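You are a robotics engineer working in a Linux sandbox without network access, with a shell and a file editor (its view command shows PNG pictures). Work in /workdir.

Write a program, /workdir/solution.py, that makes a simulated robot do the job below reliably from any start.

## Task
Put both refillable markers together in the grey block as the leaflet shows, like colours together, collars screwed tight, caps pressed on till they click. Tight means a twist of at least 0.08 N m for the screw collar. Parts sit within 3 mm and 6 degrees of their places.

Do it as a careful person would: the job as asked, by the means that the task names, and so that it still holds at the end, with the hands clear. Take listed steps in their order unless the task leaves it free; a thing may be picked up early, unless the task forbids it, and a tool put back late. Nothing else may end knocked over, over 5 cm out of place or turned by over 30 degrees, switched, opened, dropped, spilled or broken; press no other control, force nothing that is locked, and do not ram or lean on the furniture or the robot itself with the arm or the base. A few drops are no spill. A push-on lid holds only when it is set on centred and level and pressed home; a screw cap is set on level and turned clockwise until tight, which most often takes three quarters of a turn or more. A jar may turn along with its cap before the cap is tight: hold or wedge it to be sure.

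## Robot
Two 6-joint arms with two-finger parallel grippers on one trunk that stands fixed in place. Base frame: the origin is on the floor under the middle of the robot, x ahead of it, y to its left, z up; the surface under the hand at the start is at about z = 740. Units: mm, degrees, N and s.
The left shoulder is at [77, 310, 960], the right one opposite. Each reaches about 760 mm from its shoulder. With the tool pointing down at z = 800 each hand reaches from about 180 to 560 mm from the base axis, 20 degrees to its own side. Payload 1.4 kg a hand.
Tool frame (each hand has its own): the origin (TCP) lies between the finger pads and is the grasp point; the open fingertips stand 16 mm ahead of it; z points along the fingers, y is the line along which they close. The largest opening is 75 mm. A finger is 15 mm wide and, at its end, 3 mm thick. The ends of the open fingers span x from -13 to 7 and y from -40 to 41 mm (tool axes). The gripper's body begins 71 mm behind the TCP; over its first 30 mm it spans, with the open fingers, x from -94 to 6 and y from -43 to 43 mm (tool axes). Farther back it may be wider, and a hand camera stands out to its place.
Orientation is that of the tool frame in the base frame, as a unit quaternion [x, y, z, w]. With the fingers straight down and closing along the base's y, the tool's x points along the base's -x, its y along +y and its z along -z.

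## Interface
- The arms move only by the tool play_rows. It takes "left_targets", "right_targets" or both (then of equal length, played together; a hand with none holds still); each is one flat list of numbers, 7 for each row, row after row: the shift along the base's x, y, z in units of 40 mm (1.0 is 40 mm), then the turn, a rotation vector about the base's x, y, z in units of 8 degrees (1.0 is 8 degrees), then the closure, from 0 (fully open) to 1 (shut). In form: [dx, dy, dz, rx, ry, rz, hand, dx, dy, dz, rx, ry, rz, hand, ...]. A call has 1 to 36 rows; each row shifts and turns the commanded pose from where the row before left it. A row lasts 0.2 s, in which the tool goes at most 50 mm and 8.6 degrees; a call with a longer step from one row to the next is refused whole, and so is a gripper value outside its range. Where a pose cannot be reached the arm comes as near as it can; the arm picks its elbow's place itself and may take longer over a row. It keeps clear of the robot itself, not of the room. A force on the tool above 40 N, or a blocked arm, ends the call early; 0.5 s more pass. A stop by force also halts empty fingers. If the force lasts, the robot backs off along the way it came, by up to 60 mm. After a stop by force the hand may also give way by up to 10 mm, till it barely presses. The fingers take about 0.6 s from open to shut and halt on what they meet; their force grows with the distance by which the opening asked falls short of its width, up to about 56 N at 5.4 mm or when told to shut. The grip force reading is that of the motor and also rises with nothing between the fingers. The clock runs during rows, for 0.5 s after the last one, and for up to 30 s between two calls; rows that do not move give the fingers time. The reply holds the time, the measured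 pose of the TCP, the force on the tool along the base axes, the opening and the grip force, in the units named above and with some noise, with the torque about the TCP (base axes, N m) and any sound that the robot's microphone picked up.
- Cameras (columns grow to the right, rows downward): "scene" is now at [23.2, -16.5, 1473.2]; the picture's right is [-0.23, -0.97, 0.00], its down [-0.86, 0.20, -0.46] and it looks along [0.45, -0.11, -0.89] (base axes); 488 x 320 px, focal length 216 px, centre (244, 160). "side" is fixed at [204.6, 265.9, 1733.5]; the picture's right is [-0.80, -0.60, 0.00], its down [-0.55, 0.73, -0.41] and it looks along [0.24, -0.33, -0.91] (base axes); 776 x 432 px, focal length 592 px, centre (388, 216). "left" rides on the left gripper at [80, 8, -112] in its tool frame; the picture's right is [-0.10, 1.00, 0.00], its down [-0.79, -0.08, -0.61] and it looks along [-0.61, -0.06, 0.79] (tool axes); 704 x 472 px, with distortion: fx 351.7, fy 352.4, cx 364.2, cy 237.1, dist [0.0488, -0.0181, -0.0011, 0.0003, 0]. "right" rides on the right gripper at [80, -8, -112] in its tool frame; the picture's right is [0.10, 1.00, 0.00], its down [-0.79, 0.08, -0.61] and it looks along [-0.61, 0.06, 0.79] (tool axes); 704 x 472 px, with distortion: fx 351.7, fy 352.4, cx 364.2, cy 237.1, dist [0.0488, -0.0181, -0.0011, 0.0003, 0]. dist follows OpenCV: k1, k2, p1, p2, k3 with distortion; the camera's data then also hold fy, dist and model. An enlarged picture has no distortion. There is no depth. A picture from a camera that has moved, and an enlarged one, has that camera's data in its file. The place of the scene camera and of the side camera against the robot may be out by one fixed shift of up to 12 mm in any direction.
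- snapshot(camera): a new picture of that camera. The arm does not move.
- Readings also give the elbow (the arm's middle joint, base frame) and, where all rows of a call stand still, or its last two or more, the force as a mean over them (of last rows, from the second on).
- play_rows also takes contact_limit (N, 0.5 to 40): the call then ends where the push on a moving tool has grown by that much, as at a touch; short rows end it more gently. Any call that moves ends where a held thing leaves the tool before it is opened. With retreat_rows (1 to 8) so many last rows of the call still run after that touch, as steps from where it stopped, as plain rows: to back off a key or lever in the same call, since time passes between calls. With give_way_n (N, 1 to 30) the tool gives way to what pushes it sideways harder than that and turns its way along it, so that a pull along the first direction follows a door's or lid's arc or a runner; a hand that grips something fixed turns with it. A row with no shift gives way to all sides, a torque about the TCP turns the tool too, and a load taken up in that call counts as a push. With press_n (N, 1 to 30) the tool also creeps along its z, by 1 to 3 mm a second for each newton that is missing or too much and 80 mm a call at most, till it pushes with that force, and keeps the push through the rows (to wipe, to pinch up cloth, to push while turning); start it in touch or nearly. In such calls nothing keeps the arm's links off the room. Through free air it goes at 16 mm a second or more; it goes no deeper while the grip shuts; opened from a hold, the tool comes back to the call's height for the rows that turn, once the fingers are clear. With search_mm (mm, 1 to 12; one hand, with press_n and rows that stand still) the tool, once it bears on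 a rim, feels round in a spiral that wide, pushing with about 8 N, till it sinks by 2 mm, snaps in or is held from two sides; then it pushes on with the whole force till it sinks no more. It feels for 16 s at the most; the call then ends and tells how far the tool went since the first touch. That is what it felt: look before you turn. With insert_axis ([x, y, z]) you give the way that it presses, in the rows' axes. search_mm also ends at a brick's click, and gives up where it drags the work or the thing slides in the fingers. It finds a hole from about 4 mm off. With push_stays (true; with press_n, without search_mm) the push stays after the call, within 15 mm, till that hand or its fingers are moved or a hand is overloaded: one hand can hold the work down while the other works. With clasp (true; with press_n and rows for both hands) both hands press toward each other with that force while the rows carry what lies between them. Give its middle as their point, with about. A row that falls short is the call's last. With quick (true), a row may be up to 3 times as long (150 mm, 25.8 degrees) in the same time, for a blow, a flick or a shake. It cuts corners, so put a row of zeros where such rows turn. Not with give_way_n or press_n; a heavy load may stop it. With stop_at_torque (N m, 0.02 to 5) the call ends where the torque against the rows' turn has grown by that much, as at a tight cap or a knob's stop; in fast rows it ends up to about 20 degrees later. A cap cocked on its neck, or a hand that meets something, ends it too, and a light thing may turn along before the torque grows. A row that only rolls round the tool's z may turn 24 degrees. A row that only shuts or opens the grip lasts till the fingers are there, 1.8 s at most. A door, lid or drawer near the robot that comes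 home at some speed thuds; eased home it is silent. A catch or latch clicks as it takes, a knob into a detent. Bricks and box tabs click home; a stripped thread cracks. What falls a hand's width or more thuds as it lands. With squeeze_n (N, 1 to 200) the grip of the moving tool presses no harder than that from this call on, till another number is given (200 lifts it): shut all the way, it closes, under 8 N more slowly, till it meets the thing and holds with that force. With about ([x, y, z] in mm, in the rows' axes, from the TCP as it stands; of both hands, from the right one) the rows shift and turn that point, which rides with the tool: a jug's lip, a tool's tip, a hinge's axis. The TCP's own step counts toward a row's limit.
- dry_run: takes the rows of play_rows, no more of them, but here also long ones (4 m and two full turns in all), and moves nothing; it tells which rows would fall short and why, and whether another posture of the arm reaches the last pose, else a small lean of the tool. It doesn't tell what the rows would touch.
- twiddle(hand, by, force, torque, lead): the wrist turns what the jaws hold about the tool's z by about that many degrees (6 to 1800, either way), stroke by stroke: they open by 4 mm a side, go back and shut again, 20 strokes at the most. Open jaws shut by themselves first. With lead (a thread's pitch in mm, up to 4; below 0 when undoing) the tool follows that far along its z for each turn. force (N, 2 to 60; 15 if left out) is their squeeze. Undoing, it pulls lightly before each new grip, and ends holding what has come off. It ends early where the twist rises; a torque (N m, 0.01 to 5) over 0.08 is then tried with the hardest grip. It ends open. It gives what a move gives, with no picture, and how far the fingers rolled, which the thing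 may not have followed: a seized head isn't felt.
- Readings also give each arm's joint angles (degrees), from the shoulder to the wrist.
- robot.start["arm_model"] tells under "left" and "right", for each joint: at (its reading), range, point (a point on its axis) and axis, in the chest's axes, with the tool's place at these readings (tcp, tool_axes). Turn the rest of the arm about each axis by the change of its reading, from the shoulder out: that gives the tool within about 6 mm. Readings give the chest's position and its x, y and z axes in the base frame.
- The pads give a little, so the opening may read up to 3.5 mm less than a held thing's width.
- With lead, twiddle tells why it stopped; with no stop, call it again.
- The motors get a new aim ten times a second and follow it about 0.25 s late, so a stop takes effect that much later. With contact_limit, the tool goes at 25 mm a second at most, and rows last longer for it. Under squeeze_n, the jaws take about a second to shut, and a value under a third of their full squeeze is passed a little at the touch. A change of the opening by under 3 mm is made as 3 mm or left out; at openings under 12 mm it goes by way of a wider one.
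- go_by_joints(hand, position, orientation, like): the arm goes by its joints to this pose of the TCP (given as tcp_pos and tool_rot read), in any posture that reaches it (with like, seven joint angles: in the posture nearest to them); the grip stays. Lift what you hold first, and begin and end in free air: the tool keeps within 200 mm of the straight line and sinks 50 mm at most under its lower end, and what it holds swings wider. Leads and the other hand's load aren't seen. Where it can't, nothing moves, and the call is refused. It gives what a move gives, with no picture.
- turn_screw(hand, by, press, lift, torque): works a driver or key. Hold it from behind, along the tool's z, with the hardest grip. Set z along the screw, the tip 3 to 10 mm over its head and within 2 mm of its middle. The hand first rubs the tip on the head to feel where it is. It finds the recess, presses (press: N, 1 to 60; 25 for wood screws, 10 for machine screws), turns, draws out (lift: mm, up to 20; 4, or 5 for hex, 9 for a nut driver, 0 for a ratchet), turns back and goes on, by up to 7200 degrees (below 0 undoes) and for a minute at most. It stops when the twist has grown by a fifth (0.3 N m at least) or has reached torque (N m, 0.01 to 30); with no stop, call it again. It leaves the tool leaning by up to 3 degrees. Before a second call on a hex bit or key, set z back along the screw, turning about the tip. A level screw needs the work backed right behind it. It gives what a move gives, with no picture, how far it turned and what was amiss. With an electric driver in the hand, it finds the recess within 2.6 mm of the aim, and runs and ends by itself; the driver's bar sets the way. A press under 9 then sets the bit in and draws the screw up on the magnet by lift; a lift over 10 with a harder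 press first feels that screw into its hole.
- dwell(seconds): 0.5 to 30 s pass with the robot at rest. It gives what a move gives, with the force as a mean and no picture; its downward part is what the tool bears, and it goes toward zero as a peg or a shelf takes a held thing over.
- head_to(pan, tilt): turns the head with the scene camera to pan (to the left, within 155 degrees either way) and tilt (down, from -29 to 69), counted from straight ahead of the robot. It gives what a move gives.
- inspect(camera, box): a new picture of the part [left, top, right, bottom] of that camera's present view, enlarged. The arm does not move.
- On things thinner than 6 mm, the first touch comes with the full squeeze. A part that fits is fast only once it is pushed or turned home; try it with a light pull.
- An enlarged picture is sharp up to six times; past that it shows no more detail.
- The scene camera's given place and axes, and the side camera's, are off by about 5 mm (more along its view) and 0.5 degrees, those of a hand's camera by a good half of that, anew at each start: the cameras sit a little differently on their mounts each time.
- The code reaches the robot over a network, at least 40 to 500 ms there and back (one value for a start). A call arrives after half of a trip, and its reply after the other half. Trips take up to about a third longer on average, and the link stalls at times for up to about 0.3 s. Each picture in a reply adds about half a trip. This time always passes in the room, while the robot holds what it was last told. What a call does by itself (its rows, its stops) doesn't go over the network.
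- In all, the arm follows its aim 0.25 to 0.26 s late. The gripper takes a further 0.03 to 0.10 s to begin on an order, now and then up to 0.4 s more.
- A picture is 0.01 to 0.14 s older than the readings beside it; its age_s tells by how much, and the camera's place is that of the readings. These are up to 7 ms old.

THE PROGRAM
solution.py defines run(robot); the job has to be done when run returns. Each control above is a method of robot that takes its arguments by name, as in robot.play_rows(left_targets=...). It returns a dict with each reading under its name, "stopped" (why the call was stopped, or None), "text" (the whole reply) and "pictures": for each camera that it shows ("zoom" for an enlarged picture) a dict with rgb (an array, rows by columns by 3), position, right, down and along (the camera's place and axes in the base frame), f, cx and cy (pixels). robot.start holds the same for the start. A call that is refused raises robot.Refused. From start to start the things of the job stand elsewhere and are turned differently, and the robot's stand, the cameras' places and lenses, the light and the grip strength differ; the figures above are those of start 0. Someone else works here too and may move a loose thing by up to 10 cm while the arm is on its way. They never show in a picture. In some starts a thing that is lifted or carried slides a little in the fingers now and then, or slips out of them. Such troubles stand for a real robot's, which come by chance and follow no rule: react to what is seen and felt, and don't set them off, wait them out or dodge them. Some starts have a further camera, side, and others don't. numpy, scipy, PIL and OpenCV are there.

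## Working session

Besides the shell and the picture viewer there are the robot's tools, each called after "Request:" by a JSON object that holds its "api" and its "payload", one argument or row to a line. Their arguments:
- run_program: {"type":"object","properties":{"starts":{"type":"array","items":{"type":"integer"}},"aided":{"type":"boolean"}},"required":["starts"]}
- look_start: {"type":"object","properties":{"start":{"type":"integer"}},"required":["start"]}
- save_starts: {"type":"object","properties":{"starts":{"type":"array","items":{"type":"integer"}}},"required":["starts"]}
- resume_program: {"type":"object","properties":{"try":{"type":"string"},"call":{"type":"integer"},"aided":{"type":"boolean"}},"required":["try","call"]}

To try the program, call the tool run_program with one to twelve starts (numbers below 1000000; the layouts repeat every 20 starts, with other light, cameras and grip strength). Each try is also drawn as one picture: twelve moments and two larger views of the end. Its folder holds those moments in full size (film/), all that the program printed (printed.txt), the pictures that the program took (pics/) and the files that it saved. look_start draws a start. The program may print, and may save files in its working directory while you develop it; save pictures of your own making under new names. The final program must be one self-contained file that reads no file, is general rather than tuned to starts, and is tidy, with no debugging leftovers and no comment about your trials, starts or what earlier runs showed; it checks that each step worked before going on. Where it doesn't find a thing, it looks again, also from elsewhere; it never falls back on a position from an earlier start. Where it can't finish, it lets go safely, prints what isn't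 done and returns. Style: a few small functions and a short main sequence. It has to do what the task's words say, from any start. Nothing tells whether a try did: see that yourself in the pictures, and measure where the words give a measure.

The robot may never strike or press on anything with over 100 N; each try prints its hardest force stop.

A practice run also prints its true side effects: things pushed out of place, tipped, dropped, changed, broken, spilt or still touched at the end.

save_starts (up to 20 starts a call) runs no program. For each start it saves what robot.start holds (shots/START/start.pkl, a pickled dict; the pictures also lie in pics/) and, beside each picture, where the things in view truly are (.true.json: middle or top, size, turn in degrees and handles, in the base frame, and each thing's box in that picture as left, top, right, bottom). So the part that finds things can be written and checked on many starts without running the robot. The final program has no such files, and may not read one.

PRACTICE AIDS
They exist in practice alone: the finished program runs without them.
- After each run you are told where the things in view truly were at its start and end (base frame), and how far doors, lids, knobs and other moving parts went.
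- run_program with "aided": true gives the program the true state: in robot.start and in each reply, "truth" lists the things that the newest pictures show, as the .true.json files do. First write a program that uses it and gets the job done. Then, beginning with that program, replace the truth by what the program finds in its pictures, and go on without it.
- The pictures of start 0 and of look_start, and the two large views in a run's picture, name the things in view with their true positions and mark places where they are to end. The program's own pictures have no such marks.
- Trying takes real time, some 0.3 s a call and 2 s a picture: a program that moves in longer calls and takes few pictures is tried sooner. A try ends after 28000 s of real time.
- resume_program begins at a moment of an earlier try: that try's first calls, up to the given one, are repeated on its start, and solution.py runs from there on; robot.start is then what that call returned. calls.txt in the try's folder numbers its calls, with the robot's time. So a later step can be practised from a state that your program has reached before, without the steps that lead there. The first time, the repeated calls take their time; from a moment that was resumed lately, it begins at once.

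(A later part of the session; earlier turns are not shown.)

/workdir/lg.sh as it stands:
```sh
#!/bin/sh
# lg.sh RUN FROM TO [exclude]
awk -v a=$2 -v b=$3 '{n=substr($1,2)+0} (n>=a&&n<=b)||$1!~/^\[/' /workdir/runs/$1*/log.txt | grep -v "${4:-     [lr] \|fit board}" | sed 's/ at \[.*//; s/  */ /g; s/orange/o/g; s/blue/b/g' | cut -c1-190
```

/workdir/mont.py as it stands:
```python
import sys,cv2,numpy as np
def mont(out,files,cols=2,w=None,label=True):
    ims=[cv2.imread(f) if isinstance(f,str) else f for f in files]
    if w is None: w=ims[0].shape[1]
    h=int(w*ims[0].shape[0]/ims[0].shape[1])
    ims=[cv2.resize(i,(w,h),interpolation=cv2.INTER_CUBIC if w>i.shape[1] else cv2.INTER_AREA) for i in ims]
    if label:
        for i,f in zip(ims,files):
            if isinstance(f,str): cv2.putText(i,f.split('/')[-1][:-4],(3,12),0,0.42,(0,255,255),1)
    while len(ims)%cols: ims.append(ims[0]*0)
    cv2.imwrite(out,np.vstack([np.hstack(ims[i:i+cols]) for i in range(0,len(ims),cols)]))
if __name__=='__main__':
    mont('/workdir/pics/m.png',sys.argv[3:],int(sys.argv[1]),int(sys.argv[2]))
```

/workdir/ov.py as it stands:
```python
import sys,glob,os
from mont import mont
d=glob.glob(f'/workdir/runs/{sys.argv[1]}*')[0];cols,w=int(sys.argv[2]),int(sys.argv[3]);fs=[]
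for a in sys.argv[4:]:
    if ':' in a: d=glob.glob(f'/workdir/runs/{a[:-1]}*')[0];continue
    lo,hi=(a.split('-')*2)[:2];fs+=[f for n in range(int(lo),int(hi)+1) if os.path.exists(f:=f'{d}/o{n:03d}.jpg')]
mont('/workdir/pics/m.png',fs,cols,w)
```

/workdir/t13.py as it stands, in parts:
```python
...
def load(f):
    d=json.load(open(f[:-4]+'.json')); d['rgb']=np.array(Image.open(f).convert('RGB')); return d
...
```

Request:
{"api": "run_program", "payload": {
  "starts": [100,102,103,104,105,108],
  "aided": true
}}

```text
start 100: the program ran to its end; ended at 1161 s after 796 calls; force stops 4, the hardest at 52 N; side effects: pen sponge0 is still touched; picture: runs/029_start100/film.png
truly, at the start (base frame, mm): marker barrel middle [610.0, 135.0, 792.0], turned -90.0 degrees; mixing ball middle [470.0, 230.0, 760.0], turned -90.0 degrees; paint valve middle [470.0, 130.0, 765.0], turned -90.0 degrees; foam ring middle [535.0, 205.0, 755.0], turned -90.0 degrees; felt nib middle [470.0, 180.0, 767.0], turned -90.0 degrees; marker barrel middle [610.0, -135.0, 792.0], turned -90.0 degrees; mixing ball middle [470.0, -230.0, 760.0], turned -90.0 degrees; paint valve middle [470.0, -130.0, 765.0], turned -90.0 degrees; foam ring middle [535.0, -205.0, 755.0], turned -90.0 degrees; felt nib middle [470.0, -180.0, 767.0], turned -90.0 degrees; screw collar middle [537.0, 135.0, 771.0], turned -90.0 degrees; marker cap middle [610.0, 210.0, 782.0], turned -90.0 degrees; screw collar middle [537.0, -135.0, 771.0], turned -90.0 degrees; marker cap middle [610.0, -210.0, 782.0], turned -90.0 degrees; filling block middle [540.0, 0.0, 762.0], turned -90.0 degrees; marker ware board middle [540.0, 0.0, 749.0], turned -90.0 degrees
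truly, at the end (base frame, mm): marker barrel middle [541.0, 44.0, 801.0], turned -90.0 degrees; mixing ball middle [470.0, 230.0, 760.0], turned -90.0 degrees; paint valve middle [470.0, 130.0, 765.0], turned -90.0 degrees; foam ring middle [379.0, 465.0, 745.0], turned -28.0 degrees; felt nib middle [470.0, 180.0, 767.0], turned -90.0 degrees; marker barrel middle [540.0, -45.0, 801.0], turned -90.0 degrees; mixing ball middle [470.0, -230.0, 760.0], turned -90.0 degrees; paint valve middle [233.0, -319.0, 750.0], turned 16.0 degrees; foam ring middle [535.0, -205.0, 755.0], turned -90.0 degrees; felt nib middle [358.0, -36.0, 745.0], turned 140.0 degrees; screw collar middle [338.0, 467.0, 761.0], turned 126.0 degrees; marker cap middle [281.0, 460.0, 772.0], turned -46.0 degrees; screw collar middle [384.0, -469.0, 761.0], turned -153.0 degrees; marker cap middle [577.0, -284.0, 763.0], turned 29.0 degrees; filling block middle [540.0, 0.0, 762.0], turned -90.0 degrees; marker ware board middle [540.0, 0.0, 749.0], turned -90.0 degrees
Trouble: dropped
[150] TROUBLE moved blue valve [ -7. -21.   8.] 81
Trouble: the right arm was stopped
[173] TROUBLE moved blue collar [ 37. -55.  14.] 90
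[177] TROUBLE moved blue valve [  5. -11.  -2.] 81
Trouble: the right arm was stopped
[223] TROUBLE moved blue valve [ 98. 180.   8.] 81
RESULT blue valve True 3 128 287
Trouble: dropped
[305] TROUBLE moved orange cap [14. 26.  0.] 0
RESULT orange cap True 1 287 325
Trouble: dropped
[343] TROUBLE moved orange collar [ 10.  48. -10.] 90
Trouble: row 1 steps farther than a row can; nothing moved
[401] TROUBLE moved orange collar [ 13. -15.  14.] 90
RESULT orange collar True 2 325 460
Trouble: dropped
[480] TROUBLE moved orange ring [ -0.  40. -71.] 0
Trouble: the left arm was stopped
Trouble: the left arm was stopped
Trouble: the left arm was stopped
RESULT orange ring False 3 460 530
Trouble: dropped
[550] TROUBLE moved blue nib [ 23. -33.   6.] 90
Trouble: the right arm was stopped
[588] TROUBLE moved blue nib [ 268. -190.   12.] 90
Trouble: the blue nib is not where it was
Trouble: the blue nib is not where it was
RESULT blue nib False 3 530 607
Trouble: the blue collar is not where it was
[666] TROUBLE moved blue cap [ -49. -101.    7.] 90
[670] TROUBLE moved blue collar [ 3.  8. 14.] 90
Trouble: the blue collar is not where it was
[732] TROUBLE moved blue collar [-24.  -1.  14.] 90
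RESULT blue collar True 2 607 795

start 102: the program ran to its end; ended at 714 s after 469 calls; force stops 0; side effects: none; picture: runs/029_start102/film.png
truly, at the start (base frame, mm): marker barrel middle [610.0, 135.0, 792.0], turned -90.0 degrees; mixing ball middle [470.0, 230.0, 760.0], turned -90.0 degrees; paint valve middle [470.0, 130.0, 765.0], turned -90.0 degrees; foam ring middle [535.0, 205.0, 755.0], turned -90.0 degrees; felt nib middle [470.0, 180.0, 767.0], turned -90.0 degrees; marker barrel middle [610.0, -135.0, 792.0], turned -90.0 degrees; mixing ball middle [470.0, -230.0, 760.0], turned -90.0 degrees; paint valve middle [470.0, -130.0, 765.0], turned -90.0 degrees; foam ring middle [535.0, -205.0, 755.0], turned -90.0 degrees; felt nib middle [470.0, -180.0, 767.0], turned -90.0 degrees; screw collar middle [537.0, 135.0, 771.0], turned -90.0 degrees; marker cap middle [610.0, 210.0, 782.0], turned -90.0 degrees; screw collar middle [537.0, -135.0, 771.0], turned -90.0 degrees; marker cap middle [610.0, -210.0, 782.0], turned -90.0 degrees
truly, at the end (base frame, mm): marker barrel middle [540.0, 45.0, 801.0], turned -90.0 degrees; mixing ball middle [470.0, 230.0, 760.0], turned -90.0 degrees; paint valve middle [438.0, 465.0, 756.0], turned -66.0 degrees; foam ring middle [251.0, 464.0, 745.0], turned -35.0 degrees; felt nib middle [362.0, 471.0, 746.0], turned -71.0 degrees; marker barrel middle [611.0, -80.0, 766.0], turned 60.0 degrees; mixing ball middle [470.0, -230.0, 760.0], turned -90.0 degrees; paint valve middle [470.0, -130.0, 765.0], turned -90.0 degrees; foam ring middle [535.0, -205.0, 755.0], turned -90.0 degrees; felt nib middle [470.0, -180.0, 767.0], turned -90.0 degrees; screw collar middle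 [537.0, 135.0, 771.0], turned -90.0 degrees; marker cap middle [610.0, 210.0, 782.0], turned -90.0 degrees; screw collar middle [230.0, -448.0, 754.0], turned -115.0 degrees; marker cap middle [391.0, -477.0, 772.0], turned -122.0 degrees; filling block middle [540.0, 0.0, 762.0], turned -90.0 degrees; marker ware board middle [540.0, 0.0, 749.0], turned -90.0 degrees
Trouble: dropped
[99] TROUBLE moved blue barrel [ 30. -32.  16.] 90
Trouble: the fingers do not get to the blue barrel
Trouble: the fingers do not get to the blue barrel
Trouble: the fingers do not get to the blue barrel
RESULT blue barrel False 3 79 184
Trouble: dropped
[204] TROUBLE moved orange ring [13. 92.  0.] 0
RESULT orange ring True 1 184 224
Trouble: dropped
[246] TROUBLE moved blue collar [  3. -34. -64.] 0
RESULT blue collar True 1 224 266
Trouble: dropped
[284] TROUBLE moved orange nib [-16.  32.   0.] 0
RESULT orange nib True 1 266 307
Trouble: dropped
[325] TROUBLE moved blue cap [ 14. -21. -57.] 0
RESULT blue cap True 1 307 346
Trouble: dropped
[364] TROUBLE moved orange valve [-29.  40. -16.] 81
Trouble: the orange valve is not to be seen in the fingers
RESULT orange valve True 2 346 469

start 103: the program ran to its end; ended at 736 s after 512 calls; force stops 0; side effects: none; picture: runs/029_start103/film.png
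truly, at the start (base frame, mm): marker barrel middle [610.0, 135.0, 792.0], turned -90.0 degrees; mixing ball middle [470.0, 230.0, 760.0], turned -90.0 degrees; paint valve middle [470.0, 130.0, 765.0], turned -90.0 degrees; foam ring middle [535.0, 205.0, 755.0], turned -90.0 degrees; felt nib middle [470.0, 180.0, 767.0], turned -90.0 degrees; marker barrel middle [610.0, -135.0, 792.0], turned -90.0 degrees; mixing ball middle [470.0, -230.0, 760.0], turned -90.0 degrees; paint valve middle [470.0, -130.0, 765.0], turned -90.0 degrees; foam ring middle [535.0, -205.0, 755.0], turned -90.0 degrees; felt nib middle [470.0, -180.0, 767.0], turned -90.0 degrees; screw collar middle [537.0, 135.0, 771.0], turned -90.0 degrees; marker cap middle [610.0, 210.0, 782.0], turned -90.0 degrees; screw collar middle [537.0, -135.0, 771.0], turned -90.0 degrees; marker cap middle [610.0, -210.0, 782.0], turned -90.0 degrees
truly, at the end (base frame, mm): marker barrel middle [540.0, 45.0, 801.0], turned -90.0 degrees; mixing ball middle [470.0, 230.0, 760.0], turned -90.0 degrees; paint valve middle [343.0, 30.0, 750.0], turned -87.0 degrees; foam ring middle [288.0, 467.0, 745.0], turned -7.0 degrees; felt nib middle [470.0, 180.0, 767.0], turned -90.0 degrees; marker barrel middle [381.0, -467.0, 782.0], turned -137.0 degrees; mixing ball middle [470.0, -230.0, 760.0], turned -90.0 degrees; paint valve middle [502.0, -211.0, 760.0], turned -72.0 degrees; foam ring middle [246.0, -467.0, 745.0], turned -137.0 degrees; felt nib middle [470.0, -180.0, 767.0], turned -90.0 degrees; screw collar middle [335.0, 467.0, 761.0], turned -170.0 degrees; marker cap middle [610.0, 210.0, 782.0], turned -90.0 degrees; screw collar middle [537.0, -135.0, 771.0], turned -90.0 degrees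; marker cap middle [610.0, -210.0, 782.0], turned -90.0 degrees; filling block middle [540.0, 0.0, 762.0], turned -90.0 degrees; marker ware board middle [540.0, 0.0, 749.0], turned -90.0 degrees
Trouble: dropped
[98] TROUBLE moved blue valve [ -26. -169.  -16.] 81
Trouble: the fingers do not get to the blue valve
Trouble: the fingers do not get to the blue valve
Trouble: the fingers do not get to the blue valve
RESULT blue valve False 3 80 169
Trouble: dropped
[189] TROUBLE moved blue ring [  0. -38.   0.] 0
RESULT blue ring True 1 169 209
Trouble: dropped
[229] TROUBLE moved orange valve [-21.  39. -16.] 81
Trouble: the orange valve is not to be seen in the fingers
[269] TROUBLE moved orange valve [ 141. -277.    8.] 81
Trouble: the fingers do not get to the orange valve
Trouble: row 1 steps farther than a row can; nothing moved
Trouble: the fingers do not get to the orange valve
Trouble: row 1 steps farther than a row can; nothing moved
RESULT orange valve False 3 209 329
Trouble: dropped
[351] TROUBLE moved orange ring [ 0. 39.  0.] 0
RESULT orange ring True 1 329 371
Trouble: dropped
[389] TROUBLE moved orange collar [  3. 171. -74.] 90
Trouble: the fingers do not get to the orange collar
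RESULT orange collar True 2 371 474
Trouble: dropped
[492] TROUBLE moved blue barrel [ 25. -33. -24.] 0
RESULT blue barrel True 1 474 510

start 104: the program ran to its end; ended at 633 s after 414 calls; force stops 2, the hardest at 43 N; side effects: none; picture: runs/029_start104/film.png
truly, at the start (base frame, mm): marker barrel middle [610.0, 135.0, 792.0], turned -90.0 degrees; mixing ball middle [470.0, 230.0, 760.0], turned -90.0 degrees; paint valve middle [470.0, 130.0, 765.0], turned -90.0 degrees; foam ring middle [535.0, 205.0, 755.0], turned -90.0 degrees; felt nib middle [470.0, 180.0, 767.0], turned -90.0 degrees; marker barrel middle [610.0, -135.0, 792.0], turned -90.0 degrees; mixing ball middle [470.0, -230.0, 760.0], turned -90.0 degrees; paint valve middle [470.0, -130.0, 765.0], turned -90.0 degrees; foam ring middle [535.0, -205.0, 755.0], turned -90.0 degrees; felt nib middle [470.0, -180.0, 767.0], turned -90.0 degrees; screw collar middle [537.0, 135.0, 771.0], turned -90.0 degrees; marker cap middle [610.0, 210.0, 782.0], turned -90.0 degrees; screw collar middle [537.0, -135.0, 771.0], turned -90.0 degrees; marker cap middle [610.0, -210.0, 782.0], turned -90.0 degrees
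truly, at the end (base frame, mm): marker barrel middle [297.0, 466.0, 782.0], turned -52.0 degrees; mixing ball middle [585.0, 397.0, 746.0], turned -172.0 degrees; paint valve middle [470.0, 131.0, 765.0], turned -90.0 degrees; foam ring middle [252.0, 469.0, 745.0], turned -38.0 degrees; felt nib middle [470.0, 181.0, 767.0], turned -90.0 degrees; marker barrel middle [540.0, -44.0, 801.0], turned -90.0 degrees; mixing ball middle [470.0, -229.0, 760.0], turned -90.0 degrees; paint valve middle [470.0, -129.0, 765.0], turned -90.0 degrees; foam ring middle [539.0, -95.0, 755.0], turned 84.0 degrees; felt nib middle [352.0, -467.0, 745.0], turned -110.0 degrees; screw collar middle [392.0, 472.0, 761.0], turned 45.0 degrees; marker cap middle [610.0, 211.0, 782.0], turned -90.0 degrees; screw collar middle [537.0, -135.0, 771.0], turned -90.0 degrees; marker cap middle [610.0, -209.0, 782.0], turned -90.0 degrees; filling block middle [540.0, 1.0, 762.0], turned -90.0 degrees; marker ware board middle [540.0, 1.0, 749.0], turned -90.0 degrees
Trouble: dropped
[101] TROUBLE moved orange ring [ 0. 46.  0.] 0
RESULT orange ring True 1 83 125
Trouble: dropped
Trouble: the orange ball is not where it was
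Trouble: the orange ball is not where it was
Trouble: the orange ball is not where it was
RESULT orange ball False 3 125 193
Trouble: the left arm was stopped
RESULT orange barrel True 1 193 230
Trouble: dropped
[248] TROUBLE moved blue ring [  2. -13. -24.] 0
Trouble: the blue ring is not where it was
[261] TROUBLE moved blue ring [-10.  -6. -10.] 0
Trouble: the blue ring is not where it was
Trouble: the blue ring is not where it was
RESULT blue ring False 3 230 287
Trouble: dropped
[305] TROUBLE moved blue nib [-16. -29. -82.] 0
Trouble: the right arm was stopped
RESULT blue nib True 2 287 334
Trouble: dropped
[352] TROUBLE moved orange collar [ -1.  59. -10.] 90
RESULT orange collar True 1 334 414

start 105: the program ran to its end; ended at 803 s after 527 calls; force stops 0; side effects: none; picture: runs/029_start105/film.png
truly, at the start (base frame, mm): marker barrel middle [610.0, 135.0, 792.0], turned -90.0 degrees; mixing ball middle [470.0, 230.0, 760.0], turned -90.0 degrees; paint valve middle [470.0, 130.0, 765.0], turned -90.0 degrees; foam ring middle [535.0, 205.0, 755.0], turned -90.0 degrees; felt nib middle [470.0, 180.0, 767.0], turned -90.0 degrees; marker barrel middle [610.0, -135.0, 792.0], turned -90.0 degrees; mixing ball middle [470.0, -230.0, 760.0], turned -90.0 degrees; paint valve middle [470.0, -130.0, 765.0], turned -90.0 degrees; foam ring middle [535.0, -205.0, 755.0], turned -90.0 degrees; felt nib middle [470.0, -180.0, 767.0], turned -90.0 degrees; screw collar middle [537.0, 135.0, 771.0], turned -90.0 degrees; marker cap middle [610.0, 210.0, 782.0], turned -90.0 degrees; screw collar middle [537.0, -135.0, 771.0], turned -90.0 degrees; marker cap middle [610.0, -210.0, 782.0], turned -90.0 degrees
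truly, at the end (base frame, mm): marker barrel middle [541.0, 45.0, 801.0], turned -91.0 degrees; mixing ball middle [470.0, 230.0, 760.0], turned -90.0 degrees; paint valve middle [470.0, 130.0, 765.0], turned -90.0 degrees; foam ring middle [535.0, 205.0, 755.0], turned -90.0 degrees; felt nib middle [470.0, 180.0, 767.0], turned -90.0 degrees; marker barrel middle [585.0, -136.0, 766.0], turned 121.0 degrees; mixing ball middle [246.0, -468.0, 746.0], turned 4.0 degrees; paint valve middle [392.0, -472.0, 756.0], turned -97.0 degrees; foam ring middle [429.0, -470.0, 745.0], turned -119.0 degrees; felt nib middle [294.0, -469.0, 757.0], turned -143.0 degrees; screw collar middle [537.0, 135.0, 771.0], turned -90.0 degrees; marker cap middle [610.0, 210.0, 782.0], turned -90.0 degrees; screw collar middle [335.0, -446.0, 761.0], turned 58.0 degrees; marker cap middle [611.0, -210.0, 782.0], turned -90.0 degrees; filling block middle [541.0, 0.0, 762.0], turned -90.0 degrees; marker ware board middle [541.0, 0.0, 749.0], turned -90.0 degrees
[79]  orange barrel caught 10.50
Trouble: dropped
[119] TROUBLE moved blue ball [ -8. -23.   3.] 0
RESULT blue ball True 1 101 141
Trouble: dropped
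[163] TROUBLE moved blue nib [-11. -28. -24.] 0
RESULT blue nib True 1 141 185
Trouble: dropped
[203] TROUBLE moved blue barrel [ 18. -36.  -8.] 90
Trouble: the fingers do not get to the blue barrel
[227] TROUBLE moved blue collar [-25.   5.   0.] 0
Trouble: the fingers do not get to the blue barrel
Trouble: the fingers do not get to the blue barrel
RESULT blue barrel False 3 185 274
Trouble: dropped
[292] TROUBLE moved blue collar [  3. -66. -10.] 90
RESULT blue collar True 1 274 356
Trouble: dropped
[376] TROUBLE moved blue valve [ -9. -30.   8.] 81
Trouble: the right arm was stopped
RESULT blue valve True 2 356 487
Trouble: dropped
[505] TROUBLE moved blue ring [  1. -58.   0.] 0
RESULT blue ring True 1 487 527

start 108: the program ran to its end; ended at 844 s after 506 calls; force stops 1, the hardest at 40 N; side effects: none; picture: runs/029_start108/film.png
truly, at the start (base frame, mm): marker barrel middle [610.0, 135.0, 792.0], turned -90.0 degrees; mixing ball middle [470.0, 230.0, 760.0], turned -90.0 degrees; paint valve middle [470.0, 130.0, 765.0], turned -90.0 degrees; foam ring middle [535.0, 205.0, 755.0], turned -90.0 degrees; felt nib middle [470.0, 180.0, 767.0], turned -90.0 degrees; marker barrel middle [610.0, -135.0, 792.0], turned -90.0 degrees; mixing ball middle [470.0, -230.0, 760.0], turned -90.0 degrees; paint valve middle [470.0, -130.0, 765.0], turned -90.0 degrees; foam ring middle [535.0, -205.0, 755.0], turned -90.0 degrees; felt nib middle [470.0, -180.0, 767.0], turned -90.0 degrees; screw collar middle [537.0, 135.0, 771.0], turned -90.0 degrees; marker cap middle [610.0, 210.0, 782.0], turned -90.0 degrees; screw collar middle [537.0, -135.0, 771.0], turned -90.0 degrees; marker cap middle [610.0, -210.0, 782.0],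 turned -90.0 degrees; filling block middle [540.0, 0.0, 762.0], turned -90.0 degrees; marker ware board middle [540.0, 0.0, 749.0], turned -90.0 degrees
truly, at the end (base frame, mm): marker barrel middle [280.0, 457.0, 782.0], turned -37.0 degrees; mixing ball middle [497.0, 165.0, 756.0], turned -137.0 degrees; paint valve middle [246.0, 452.0, 750.0], turned -8.0 degrees; foam ring middle [535.0, 205.0, 755.0], turned -90.0 degrees; felt nib middle [470.0, 180.0, 767.0], turned -90.0 degrees; marker barrel middle [540.0, -45.0, 801.0], turned -90.0 degrees; mixing ball middle [470.0, -230.0, 760.0], turned -90.0 degrees; paint valve middle [470.0, -130.0, 765.0], turned -90.0 degrees; foam ring middle [547.0, -165.0, 760.0], turned 39.0 degrees; felt nib middle [470.0, -180.0, 767.0], turned -90.0 degrees; screw collar middle [341.0, 466.0, 761.0], turned -53.0 degrees; marker cap middle [610.0, 210.0, 782.0], turned -90.0 degrees; screw collar middle [537.0, -134.0, 771.0], turned -89.0 degrees; marker cap middle [630.0, -202.0, 767.0], turned -148.0 degrees; filling block middle [540.0, 0.0, 762.0], turned -90.0 degrees; marker ware board middle [540.0, 0.0, 749.0], turned -90.0 degrees
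Trouble: dropped
[104] TROUBLE moved orange valve [-20.  24. -24.] 0
RESULT orange valve True 1 86 126
Trouble: dropped
[144] TROUBLE moved blue cap [ 15. -36. -24.] 0
Trouble: the blue cap is not where it was
[154] TROUBLE moved blue cap [ 40. -61.  17.] 90
Trouble: the fingers do not get to the blue cap
Trouble: the fingers do not get to the blue cap
RESULT blue cap False 3 126 202
Trouble: dropped
[226] TROUBLE moved blue ring [ 11. -61.   0.] 0
Trouble: the blue ring is not where it was
Trouble: the blue ring is not where it was
[249] TROUBLE moved blue ring [-18. 198.  24.] 0
Trouble: the blue ring is not where it was
RESULT blue ring False 3 202 258
Trouble: dropped
[280] TROUBLE moved orange collar [-34.  23.   0.] 0
[280] TROUBLE moved orange barrel [ 5. 35. 16.] 90
Trouble: the orange barrel is not where it was
[337] TROUBLE moved orange collar [ -2. -15.   0.] 0
[341] TROUBLE moved orange barrel [12. -9. 16.] 90
RESULT orange barrel True 2 258 402
Trouble: dropped
[420] TROUBLE moved orange collar [-10.  27.   0.] 0
Trouble: the left arm was stopped
RESULT orange collar True 2 402 442
Trouble: dropped
[464] TROUBLE moved orange ball [-8. 26.  3.] 0
Trouble: the orange ball is not where it was
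Trouble: the orange ball is not where it was
Trouble: the orange ball is not where it was
RESULT orange ball False 3 442 506
```

```bash
cd /workdir; ./lg.sh 029_start102 97 128 "fit board\|learn"; ./lg.sh 029_start103 96 120 "fit board\|learn"
```

```text
[97] r 1 [-0.7 -0.9 0.4 0. -0.1 0.1] t 126.80 F [8.5, 3.5, 1.8] M [0.0, 0.06, 0.03] op 47.90 0.10 
[98] r 14 [-240.5 -236.3 24.9 -0.4 -0.1 -27.2] t 130.40 F [3.0, 0.2, 0.1] M [-0.02, -0.04, -0.06] op 47.90 0.10 
[99] survey b cap 0.81 [ 608.94 -208.09 761.11] 0.00
[99] survey b collar 0.82 [ 535.49 -131.54 761.11] 0.00
[99] survey b barrel 0.52 [ 601.71 -117.44 777.11] 90.00
[99] TROUBLE moved b barrel [ 30. -32. 16.] 90
[99] survey b ring 0.96 [ 532.45 -202.04 761.11] 0.00
[99] survey b valve 0.62 [ 467.99 -127. 761.11] 0.00
[99] survey b ball 0.49 [ 466.43 -227.5 764.11] 0.00
[99] survey b nib 0.72 [ 469.46 -178. 761.11] 0.00
[100] r 1 [ 1.4 -0.9 1.5 -0.3 -0.4 -0.2] t 133.00 F [-1.4, 1.0, -1.0] M [0.01, -0.01, 0.03] op 47.90 0.00 
[101] r 16 [274.1 250.2 -82.5 -27.7 -10.2 77.1] t 137.10 F [-8.1, -3.0, -1.1] M [0.03, -0.07, -0.04] op 47.90 0.00 
[102] sight 0.98 [-4.48 -0.76 -1.32 -0.06 0.22 -0.2 ]
[103] r 10 [ 3.7 0.9 -58.1 0.2 -0.3 0.2] t 140.30 F [-1.7, -0.4, -0.5] M [-0.03, 0.02, -0.01] op 47.90 0.10 
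[104] fit b_barrel q 0.73 d [-0.23 0.73 -0.27 2.67 -0.15 -0. ]
[104] far b_barrel q 0.90 d [-1.07 1.09 -1.25 3.21 0.01 0. ]
[104] pick b barrel [ 5.99 19.48 -34.02]
[105] r 10 [ -1.4 -0.3 -39.2 -0.2 0.1 -3.2] t 143.90 F [-4.3, -2.2, 6.6] M [-0.02, 0.17, 0.03] op 47.90 0.00 
[106] fit b_barrel q 0.90 d [ 1.78 -1.28 -1.92 0.02 -0.05 0. ]
[106] pick b barrel [-0.14 5.79 -6.93]
[107] r 8 [-0.5 -1.5 -4.9 0.1 0.4 0.1] t 146.70 F [-2.0, 0.5, 13.3] M [-0.04, 0.44, 0.07] op 47.60 0.00 
[108] fit b_barrel q 0.91 d [ 1.1 -0.46 -1.33 0.11 -0. 0. ]
[108] pick b barrel [-0.1 5.83 -7.03]
[109] r 8 [-0.9 -1.2 -4.6 -0. 0.4 -0. ] t 149.50 F [-0.8, 0.7, 5.1] M [-0.08, 0.18, -0.03] op 47.60 0.00 
[110] fit b_barrel q 0.94 d [-0.67 -1.04 0.22 0.89 0.09 0. ]
[110] pick b barrel [-4.17 8.12 -2.68]
[111] r 8 [-2.5 -1.4 -2.2 -0.3 1. -1. ] t 152.30 F [-3.3, -0.6, 4.6] M [-0.01, 0.14, 0.03] op 47.60 0.10 
[112] fit b_barrel q 0.91 d [-0.06 -0.43 0.57 0.87 0.1 0. ]
[112] pick b barrel [-4.62 8.02 -1.33]
[113] r 8 [-3. -0.9 -1.9 -0.4 0.9 -1. ] t 155.10 F [-1.9, -1.0, 6.4] M [-0.01, 0.13, 0.02] op 47.60 0.00 
[114] fit b_barrel q 0.92 d [0.41 0.59 0.32 0.25 0.06 0. ]
[114] pick b barrel [-4.09 7.9 -1.01]
[115] r 8 [-3.6 -0.7 -2.1 -0.4 0.8 -0.4] t 158.00 F [-0.9, -1.5, 7.6] M [0.03, 0.2, 0.0] op 47.60 0.00 
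[116] fit b_barrel q 0.92 d [ 0.18 0.62 0.73 -0.07 0.07 0. ]
[116] pick b barrel [-3.46 7.71 -1.31]
[117] r 8 [-3.3 -0.3 -2.1 -0.4 0.8 -0.2] t 160.80 F [-1.4, -1.3, 8.4] M [-0.03, 0.21, 0.01] op 47.60 0.10 
[117] Trouble the fingers do not get to the b barrel
[117] saved
[118] r 3 [0. 0. 0. 0. 0. 0.] t 162.10 F [1.2, 0.1, 10.3] M [0.04, 0.31, 0.01] op 47.30 0.00 
[119] r 2 [0. 0. 0. 0. 0. 0.] {'squeeze_n': 20} t 163.30 F [2.0, -0.1, 9.9] M [0.02, 0.32, 0.01] op 47.30 0.00 
[120] r 4 [ 4.3 0.1 98.4 0.1 -0.8 -0.1] t 164.80 F [0.5, 0.3, -0.5] M [0.03, -0.06, 0.04] op 47.90 0.10 
[121] r 2 [17.5 6.2 17.1 1.3 -4.8 0.2] t 166.00 F [-1.3, -0.7, -0.1] M [0.01, 0.04, -0.02] op 47.90 0.00 
[122] r 16 [-288. -247.7 79.3 28.9 10.8 -71.7] t 170.10 F [0.8, -0.5, -1.9] M [-0.02, -0.06, 0.05] op 47.90 0.10 
[123] survey b cap 0.81 [ 608.94 -208.09 761.11] 0.00
[123] survey b collar 0.82 [ 535.49 -131.54 761.11] 0.00
[123] survey b barrel 0.45 [ 603.21 -117.44 777.11] 90.00
[123] survey b ring 0.95 [ 532.45 -202.04 761.11] 0.00
[123] survey b valve 0.62 [ 467.99 -127. 761.11] 0.00
[123] survey b ball 0.57 [ 469.43 -227.5 764.11] 0.00
[123] survey b nib 0.71 [ 469.46 -178. 761.11] 0.00
[124] survey b barrel 0.34 [ 601.7 -120.44 777.11] 90.00
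[125] survey b barrel 0.07 [673.32 129.12 751.11] 0.00
[126] survey b barrel 0.25 [609.3 44.28 777.11] 90.00
[127] survey b barrel 0.00 [ 301.58 -169.23 751.11] 0.00
[128] survey b barrel 0.07 [ 427.45 -195.98 761.11] 0.00
[96] r 1 [-0. 0.1 -0.8 -0. 0.2 -0.1] t 117.20 F [-5.9, -2.5, -1.2] M [0.01, -0.08, -0.05] op 30.00 0.10 
[97] r 14 [-199.1 -269.1 57.1 -0.8 0.3 -37.1] t 120.80 F [-0.1, -0.1, 0.1] M [-0.04, 0.0, -0.03] op 30.00 0.00 
[98] survey b cap 0.78 [ 614.17 -213.18 752.25] 0.00
[98] survey b collar 0.83 [ 540.61 -136.74 752.25] 0.00
[98] survey b barrel 0.63 [ 614.11 -136.68 752.25] 0.00
[98] survey b ring 0.95 [ 537.67 -207.25 752.25] 0.00
[98] survey b valve 0.56 [ 504.68 -228.58 760.32] 81.00
[98] TROUBLE moved b valve [ -26. -169. -16.] 81
[98] survey b ball 0.58 [ 474.69 -234.3 755.25] 0.00
[98] survey b nib 0.69 [ 474.65 -183.3 752.25] 0.00
[99] r 1 [ 0.3 0.7 0.1 -0.1 -0. -0.1] t 122.70 F [-2.1, -0.3, -1.7] M [0.01, -0.03, -0.01] op 30.00 0.20 
[100] r 16 [174.4 128.9 -81. -26.4 17. 85.7] t 126.70 F [-5.1, -1.0, -0.6] M [0.02, 0.02, -0.01] op 30.00 0.00 
[101] far board+ q 0.87 d [ 0.03 -0.09 -0.26 -0.19 0.07 0.02]
[101] far board+ q 0.88 d [ 0.03 -0.06 -0.32 -0.21 0.07 0.02]
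[101] sight 0.86 [-0.15 0.54 -0.5 0.18 -0.02 0.03]
[102] r 11 [ -0.1 -0.1 -71.3 -0.2 -0. 0. ] t 130.40 F [-2.6, -0.8, 0.3] M [-0.02, -0.01, 0.03] op 30.00 0.10 
[103] fit b_valve q 0.99 d [-0.55 -1.7 0.11 1.18 -0.08 -0. ]
[103] pick b valve [ 12.36 2.07 -26.02]
[104] r 10 [ 1.7 -0.5 -29.2 0.1 0.1 -1.1] t 133.40 F [-1.0, -0.1, 0.6] M [0.04, -0.04, 0.04] op 30.00 0.00 
[105] fit b_valve q 0.90 d [-0.41 0.15 0.14 0.3 -0.08 -0. ]
[105] pick b valve [-2.11 3.22 -0.29]
[106] r 8 [-1.3 -0.6 0.5 0.1 0.3 -0.4] t 136.10 F [-1.8, -0.5, 0.5] M [-0.02, -0.01, -0.02] op 30.00 0.10 
[107] fit b_valve q 0.94 d [ 0.11 0.18 -0.62 0.11 -0.06 -0. ]
[107] pick b valve [-0.99 2.88 -0.97]
[108] r 8 [-1.4 -0.8 -0.6 0. 0.3 -0.2] t 138.80 F [-1.0, 1.2, 4.3] M [0.0, 0.05, 0.0] op 30.00 0.00 
[109] fit b_valve q 0.94 d [ 0.07 0.14 -0.36 0.07 0. 0. ]
[109] pick b valve [ 0.47 1.87 -3.15]
[110] r 8 [-0.7 -0.5 -1.4 -0. 0.1 -0. ] t 141.40 F [1.5, 1.0, 7.4] M [0.02, 0.11, -0.02] op 30.00 0.00 
[111] fit b_valve q 0.96 d [ 0.13 0.05 -0.25 0.03 -0. 0. ]
[111] pick b valve [ 0.47 1.82 -3.12]
[112] r 8 [-0.6 -0.4 -1.5 -0. 0.1 0. ] t 144.00 F [-4.1, 0.5, 10.0] M [0.06, 0.1, 0.01] op 30.00 0.10 
[113] fit b_valve q 0.93 d [ 0.46 0.02 -0.51 0.03 0. 0. ]
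[113] pick b valve [ 0.32 1.81 -3.05]
[114] r 8 [-0.6 -0.7 -1.6 -0. 0.1 0. ] t 146.70 F [-3.4, 0.8, 13.8] M [0.05, 0.14, -0.03] op 30.00 0.10 
[115] fit b_valve q 0.93 d [ 0.47 0.41 -0.36 0.02 0.01 0. ]
[115] pick b valve [ 0.3 1.82 -3.07]
[116] r 8 [-0.9 -0.6 -1.7 0. 0.2 0. ] t 149.30 F [-1.9, 1.8, 14.7] M [0.04, 0.2, -0.02] op 30.00 0.10 
[116] Trouble the fingers do not get to the b valve
[116] saved
[117] r 3 [0. 0. 0. 0. 0. 0.] t 150.60 F [-2.5, 1.9, 14.0] M [0.08, 0.24, -0.01] op 30.00 0.00 
[118] r 2 [0. 0. 0. 0. 0. 0.] {'squeeze_n': 20} t 151.70 F [-2.3, 1.7, 14.0] M [0.05, 0.17, 0.02] op 30.00 0.10 
[119] r 4 [ 0.9 0. 101.1 -0.1 -0.2 -0. ] t 153.20 F [2.1, 0.9, -2.0] M [0.03, -0.05, 0.05] op 30.00 0.10 
[120] r 1 [ 5.5 0.8 7.7 0.3 -1.3 -0. ] t 154.10 F [5.9, 1.6, -0.1] M [0.06, 0.03, 0.04] op 30.00 0.10 
```

```bash
cd /workdir && python3 ov.py 029_start102 3 520 104 106 116 029_start103: 103 109 115
```

```text
(no output)
```

View /workdir/pics/m.png

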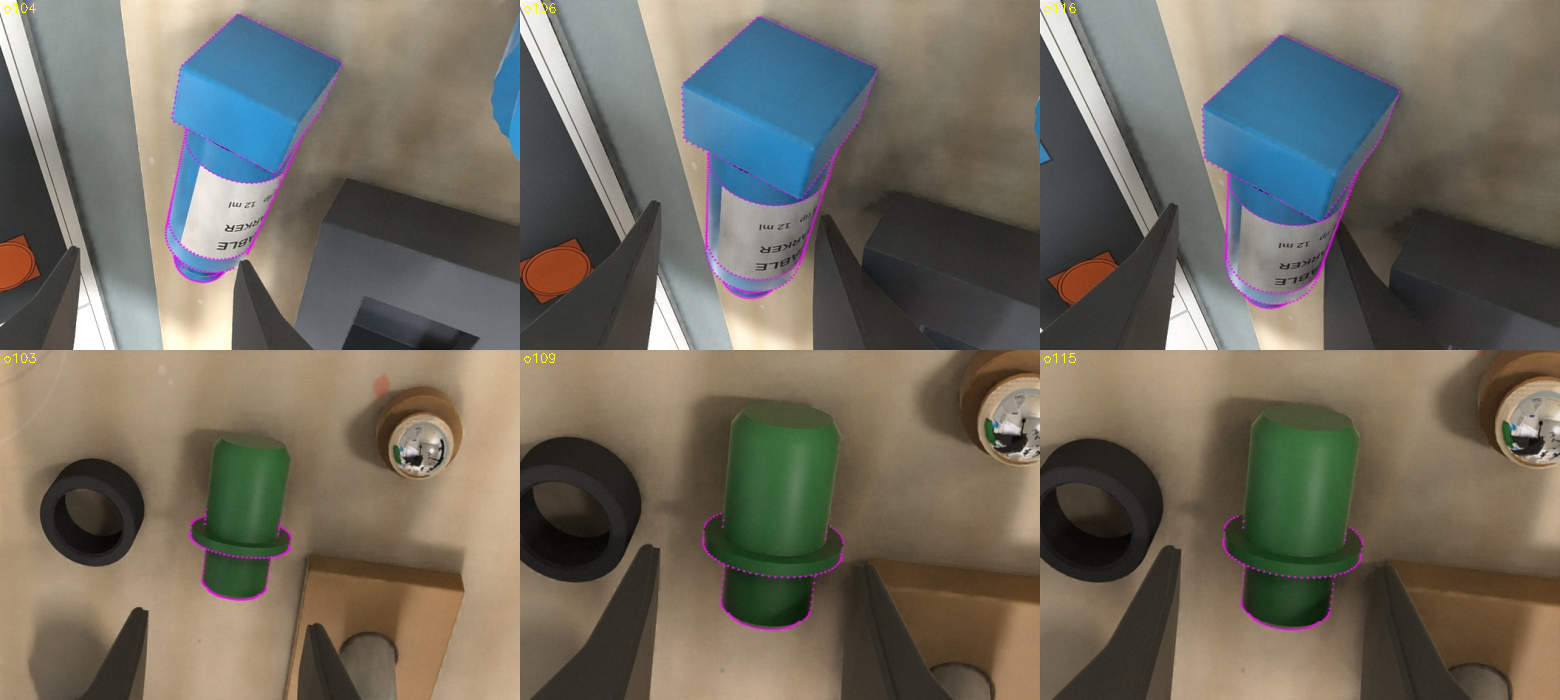

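```bash
cd /workdir && cat > tr.py <<'E'
import sys,glob,pickle,numpy as np
d=glob.glob(f'runs/{sys.argv[1]}*')[0]; R=pickle.load(open(d+'/rows.pkl','rb'))
a,b=int(sys.argv[2]),int(sys.argv[3]); last={}
for n,h,k,r in R:
    if h=='truth' and a<=n<=b:
        for t in r:
            if sys.argv[4] in t['name']:
                v=(tuple(np.round(t['centre'])),round(t.get('tilt',0)))
                if v not in last: print(n,t['name'],np.round(t['centre'],1),'yaw',t.get('yaw'),'tilt',t.get('tilt'))
                last[v]=1
E
./lg.sh 029_start104 140 195 "     [lr] \|fit board\|learn\|survey . [cvrn]\|survey . bar"; python3 tr.py 029_start104 125 195 ball;  ./lg.sh 029_start108 460 506 "     [lr] \|fit board\|learn\|survey . [cvrn]\|survey . bar"; python3 tr.py 029_start108 440 506 ball
```

```text
[143] survey o cap 0.80 [611.28 208.02 764.07] 0.00
[143] survey o collar 0.78 [539.86 132.46 764.07] 0.00
[143] survey o barrel 0.61 [611.86 133.02 764.07] 0.00
[143] survey o valve 0.60 [472.4 127.44 764.07] 0.00
[143] survey o ball 0.06 [652.12 163.33 767.07] 0.00
[143] survey o nib 0.59 [473.5 178.45 764.07] 0.00
[144] survey o ball 0.13 [676.5 217.19 757.07] 0.00
[145] survey o ball 0.00 [ 544.72 -172.51 764.07] 0.00
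[146] survey o ball 0.00 [ 544.72 -172.51 764.07] 0.00
[147] survey o ball 0.29 [430.2 264.17 757.07] 0.00
[148] survey o ball 0.00 [306.47 158.65 754.07] 0.00
[149] survey o ball 0.00 [ 308.41 -176.8 754.07] 0.00
[150] survey o ball 0.00 [ 309.22 -195.16 754.07] 0.00
[153] sight 0.96 [ 0. 0.62 0.46 0.01 -0.02 0.06]
[155] fit o_ball+ q 0.13 d [ 0.6 -0.22 0.62 0.01 -0.01 -0. ]
[155] far o_ball+ q 0.41 d [-5.58 -0.1 -2.69 0.14 -0.03 0. ]
[155] fit o_ball q 0.00 d [ 0. 0. 0. -0. 0. -0.]
[155] far o_ball q 0.00 d [ 0. 0. 0. -0. 0. -0.]
[155] Trouble the o ball is not where it was
[155] saved
[160] survey o cap 0.80 [611.28 208.02 764.07] 0.00
[160] survey o collar 0.78 [539.86 132.46 764.07] 0.00
[160] survey o barrel 0.60 [611.86 133.02 764.07] 0.00
[160] survey o valve 0.60 [472.4 127.44 764.07] 0.00
[160] survey o ball 0.04 [652.12 163.33 767.07] 0.00
[160] survey o nib 0.60 [473.5 178.45 764.07] 0.00
[161] survey o ball 0.00 [542.09 167.48 764.07] 0.00
[162] survey o ball 0.05 [575.51 -69.69 791.07] 0.00
[163] survey o ball 0.00 [ 544.72 -172.51 764.07] 0.00
[164] survey o ball 0.27 [430.2 264.17 757.07] 0.00
[165] survey o ball 0.00 [306.46 158.62 754.07] 0.00
[166] survey o ball 0.03 [ 434.36 -272.14 757.07] 0.00
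[167] survey o ball 0.00 [ 309.2 -195.22 754.07] 0.00
[170] sight 0.96 [-0.28 -0.14 -0.02 0. 0.02 0.02]
[172] fit o_ball+ q 0.15 d [ 0.06 -0.44 0.19 0. 0. 0. ]
[172] far o_ball+ q 0.61 d [-7. -0.07 -7.88 0.11 0.11 0. ]
[172] fit o_ball q 0.00 d [ 0. 0. 0. -0. 0. -0.]
[172] far o_ball q 0.00 d [ 0. 0. 0. -0. 0. -0.]
[172] Trouble the o ball is not where it was
[172] saved
[177] survey o cap 0.80 [611.28 208.02 764.07] 0.00
[177] survey o collar 0.78 [539.86 132.46 764.07] 0.00
[177] survey o barrel 0.60 [611.86 133.02 764.07] 0.00
[177] survey o valve 0.60 [472.4 127.44 764.07] 0.00
[177] survey o ball 0.07 [652.12 163.33 767.07] 0.00
[177] survey o nib 0.60 [473.5 178.45 764.07] 0.00
[178] survey o ball 0.00 [542.09 167.48 764.07] 0.00
[179] survey o ball 0.00 [ 544.72 -172.51 764.07] 0.00
[180] survey o ball 0.00 [ 544.72 -172.51 764.07] 0.00
[181] survey o ball 0.26 [430.2 264.17 757.07] 0.00
[182] survey o ball 0.00 [306.46 158.63 754.07] 0.00
[183] survey o ball 0.00 [ 308.41 -176.8 754.07] 0.00
[184] survey o ball 0.00 [ 309.2 -195.2 754.07] 0.00
[187] sight 0.96 [ 0.13 0.28 0.17 0. -0. 0.02]
[189] fit o_ball+ q 0.27 d [ 0.23 -1.14 0.61 0. -0. 0. ]
[189] far o_ball+ q 0.32 d [-5.12 0.03 -4.13 0.21 -0.09 -0. ]
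[189] fit o_ball q 0.00 d [ 0. 0. 0. -0. 0. -0.]
[189] far o_ball q 0.00 d [ 0. 0. 0. -0. 0. -0.]
[189] Trouble the o ball is not where it was
[189] saved
[193] RESULT o ball False 3
[194] survey o cap 0.80 [611.28 208.02 764.07] 0.00
[194] survey o collar 0.78 [539.86 132.46 764.07] 0.00
[194] survey o barrel 0.61 [611.86 133.02 764.07] 0.00
[194] survey o valve 0.60 [472.4 127.44 764.07] 0.00
[194] survey o nib 0.59 [473.5 178.45 764.07] 0.00
125 mixing ball [470. 230. 760.] yaw -90.0 tilt 0
125 mixing ball [ 470. -230.  760.] yaw -90.0 tilt 0
135 mixing ball [469. 230. 773.] yaw -90.0 tilt 0
137 mixing ball [469. 230. 861.] yaw -90.0 tilt 0
138 mixing ball [528. 283. 751.] yaw 96.0 tilt 88
139 mixing ball [585. 397. 746.] yaw -172.0 tilt 83
[464] survey o cap 0.89 [608.55 209.86 754.77] 0.00
[464] survey o ring 0.97 [532.02 204.33 754.77] 0.00
[464] survey o ball 0.55 [494.26 164.07 757.77] 0.00
[464] TROUBLE moved o ball [-8. 26. 3.] 0
[464] survey o nib 0.60 [468.87 180.73 754.77] 0.00
[467] sight 0.96 [ 0.16 0.02 0.33 0. -0.03 -0.03]
[469] fit o_ball+ q 0.63 d [-0.3 -0.55 -0. 0.01 -0.01 0. ]
[469] far o_ball+ q 0.64 d [-0.03 -0.75 -0.19 0.08 -0.14 -0. ]
[469] fit o_ball q 0.84 d [-0.43 -0.61 0.07 0. -0.01 -0. ]
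[469] pick o ball [ 0.28 -1.01 -23.13]
[471] fit o_ball+ q 0.37 d [-0.1 0.07 -0.17 0.02 -0.01 0. ]
[471] far o_ball+ q 0.46 d [-4.63 3.3 -6.32 0.18 -0.06 0. ]
[471] fit o_ball q 0.00 d [ 0. 0. 0. -0. 0. -0.]
[471] far o_ball q 0.00 d [ 0. 0. 0. -0. 0. -0.]
[471] Trouble the o ball is not where it was
[471] saved
[476] survey o cap 0.88 [608.55 209.86 754.77] 0.00
[476] survey o ring 0.97 [532.02 204.33 754.77] 0.00
[476] survey o ball 0.55 [494.26 164.07 757.77] 0.00
[476] survey o nib 0.60 [468.87 180.73 754.77] 0.00
[479] sight 0.97 [-0.21 -0.08 0.21 -0.02 -0.01 -0.01]
[481] fit o_ball+ q 0.58 d [ 0.05 -0.77 0.51 -0. -0. -0. ]
[481] far o_ball+ q 0.57 d [ 0.34 -0.98 0.32 -0.02 -0.1 -0. ]
[481] fit o_ball q 0.77 d [-0.1 -0.95 0.53 0. -0.01 -0. ]
[481] far o_ball q 0.79 d [-0.63 -0.59 0.92 -0.03 -0.12 -0. ]
[481] pick o ball [ 1.41 -0.98 -21.08]
[483] fit o_ball+ q 0.43 d [-0.12 -0.26 0.06 0.01 -0. 0. ]
[483] far o_ball+ q 0.31 d [-4.89 3.11 -6.16 0.09 -0.05 0. ]
[483] fit o_ball q 0.00 d [ 0. -0. 0. 0. -0. -0.]
[483] far o_ball q 0.00 d [ 0. -0. 0. 0. -0. -0.]
[483] Trouble the o ball is not where it was
[483] saved
[488] survey o cap 0.88 [608.55 209.86 754.77] 0.00
[488] survey o ring 0.97 [532.02 204.33 754.77] 0.00
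[488] survey o ball 0.19 [525.93 190.87 757.77] 0.00
[488] survey o nib 0.60 [468.87 180.73 754.77] 0.00
[489] survey o ball 0.00 [537.29 168.8 754.77] 0.00
[490] survey o ball 0.10 [567.61 -69.08 781.77] 0.00
[491] survey o ball 0.00 [ 535.17 -171.19 754.77] 0.00
[492] survey o ball 0.02 [425.18 267.13 747.77] 0.00
[493] survey o ball 0.00 [301.37 163.5 744.77] 0.00
[494] survey o ball 0.21 [ 423.35 -267.62 747.77] 0.00
[495] survey o ball 0.00 [ 299.16 -189.96 744.77] 0.00
[498] sight 0.97 [ 0.18 0.13 -0.06 -0.01 0. 0.01]
[500] fit o_ball+ q 0.63 d [ 0.08 0.12 -0.06 0.01 -0.01 0. ]
[500] far o_ball+ q 0.63 d [ 0.29 -0.03 -0.21 0.06 -0.14 -0. ]
[500] fit o_ball q 0.80 d [-0.01 0.1 -0.01 -0.01 -0.01 -0. ]
[500] far o_ball q 0.82 d [-0.38 0.32 0.25 -0.1 -0.11 -0. ]
[500] pick o ball [ 0.84 0.72 -22.61]
[502] fit o_ball+ q 0.33 d [-0.11 0.14 -0.2 0.01 -0.01 -0. ]
[502] far o_ball+ q 0.43 d [-4.27 3.09 -5.68 0.16 -0.16 0. ]
[502] fit o_ball q 0.00 d [ 0. -0. 0. 0. 0. 0.]
[502] far o_ball q 0.00 d [ 0. -0. 0. 0. 0. 0.]
[502] Trouble the o ball is not where it was
[502] saved
[506] RESULT o ball False 3
440 mixing ball [470. 230. 760.] yaw -90.0 tilt 0
440 mixing ball [ 470. -230.  760.] yaw -90.0 tilt 0
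456 mixing ball [469. 230. 774.] yaw -90.0 tilt 0
458 mixing ball [469. 230. 861.] yaw -90.0 tilt 0
459 mixing ball [497. 165. 756.] yaw -137.0 tilt 78
```

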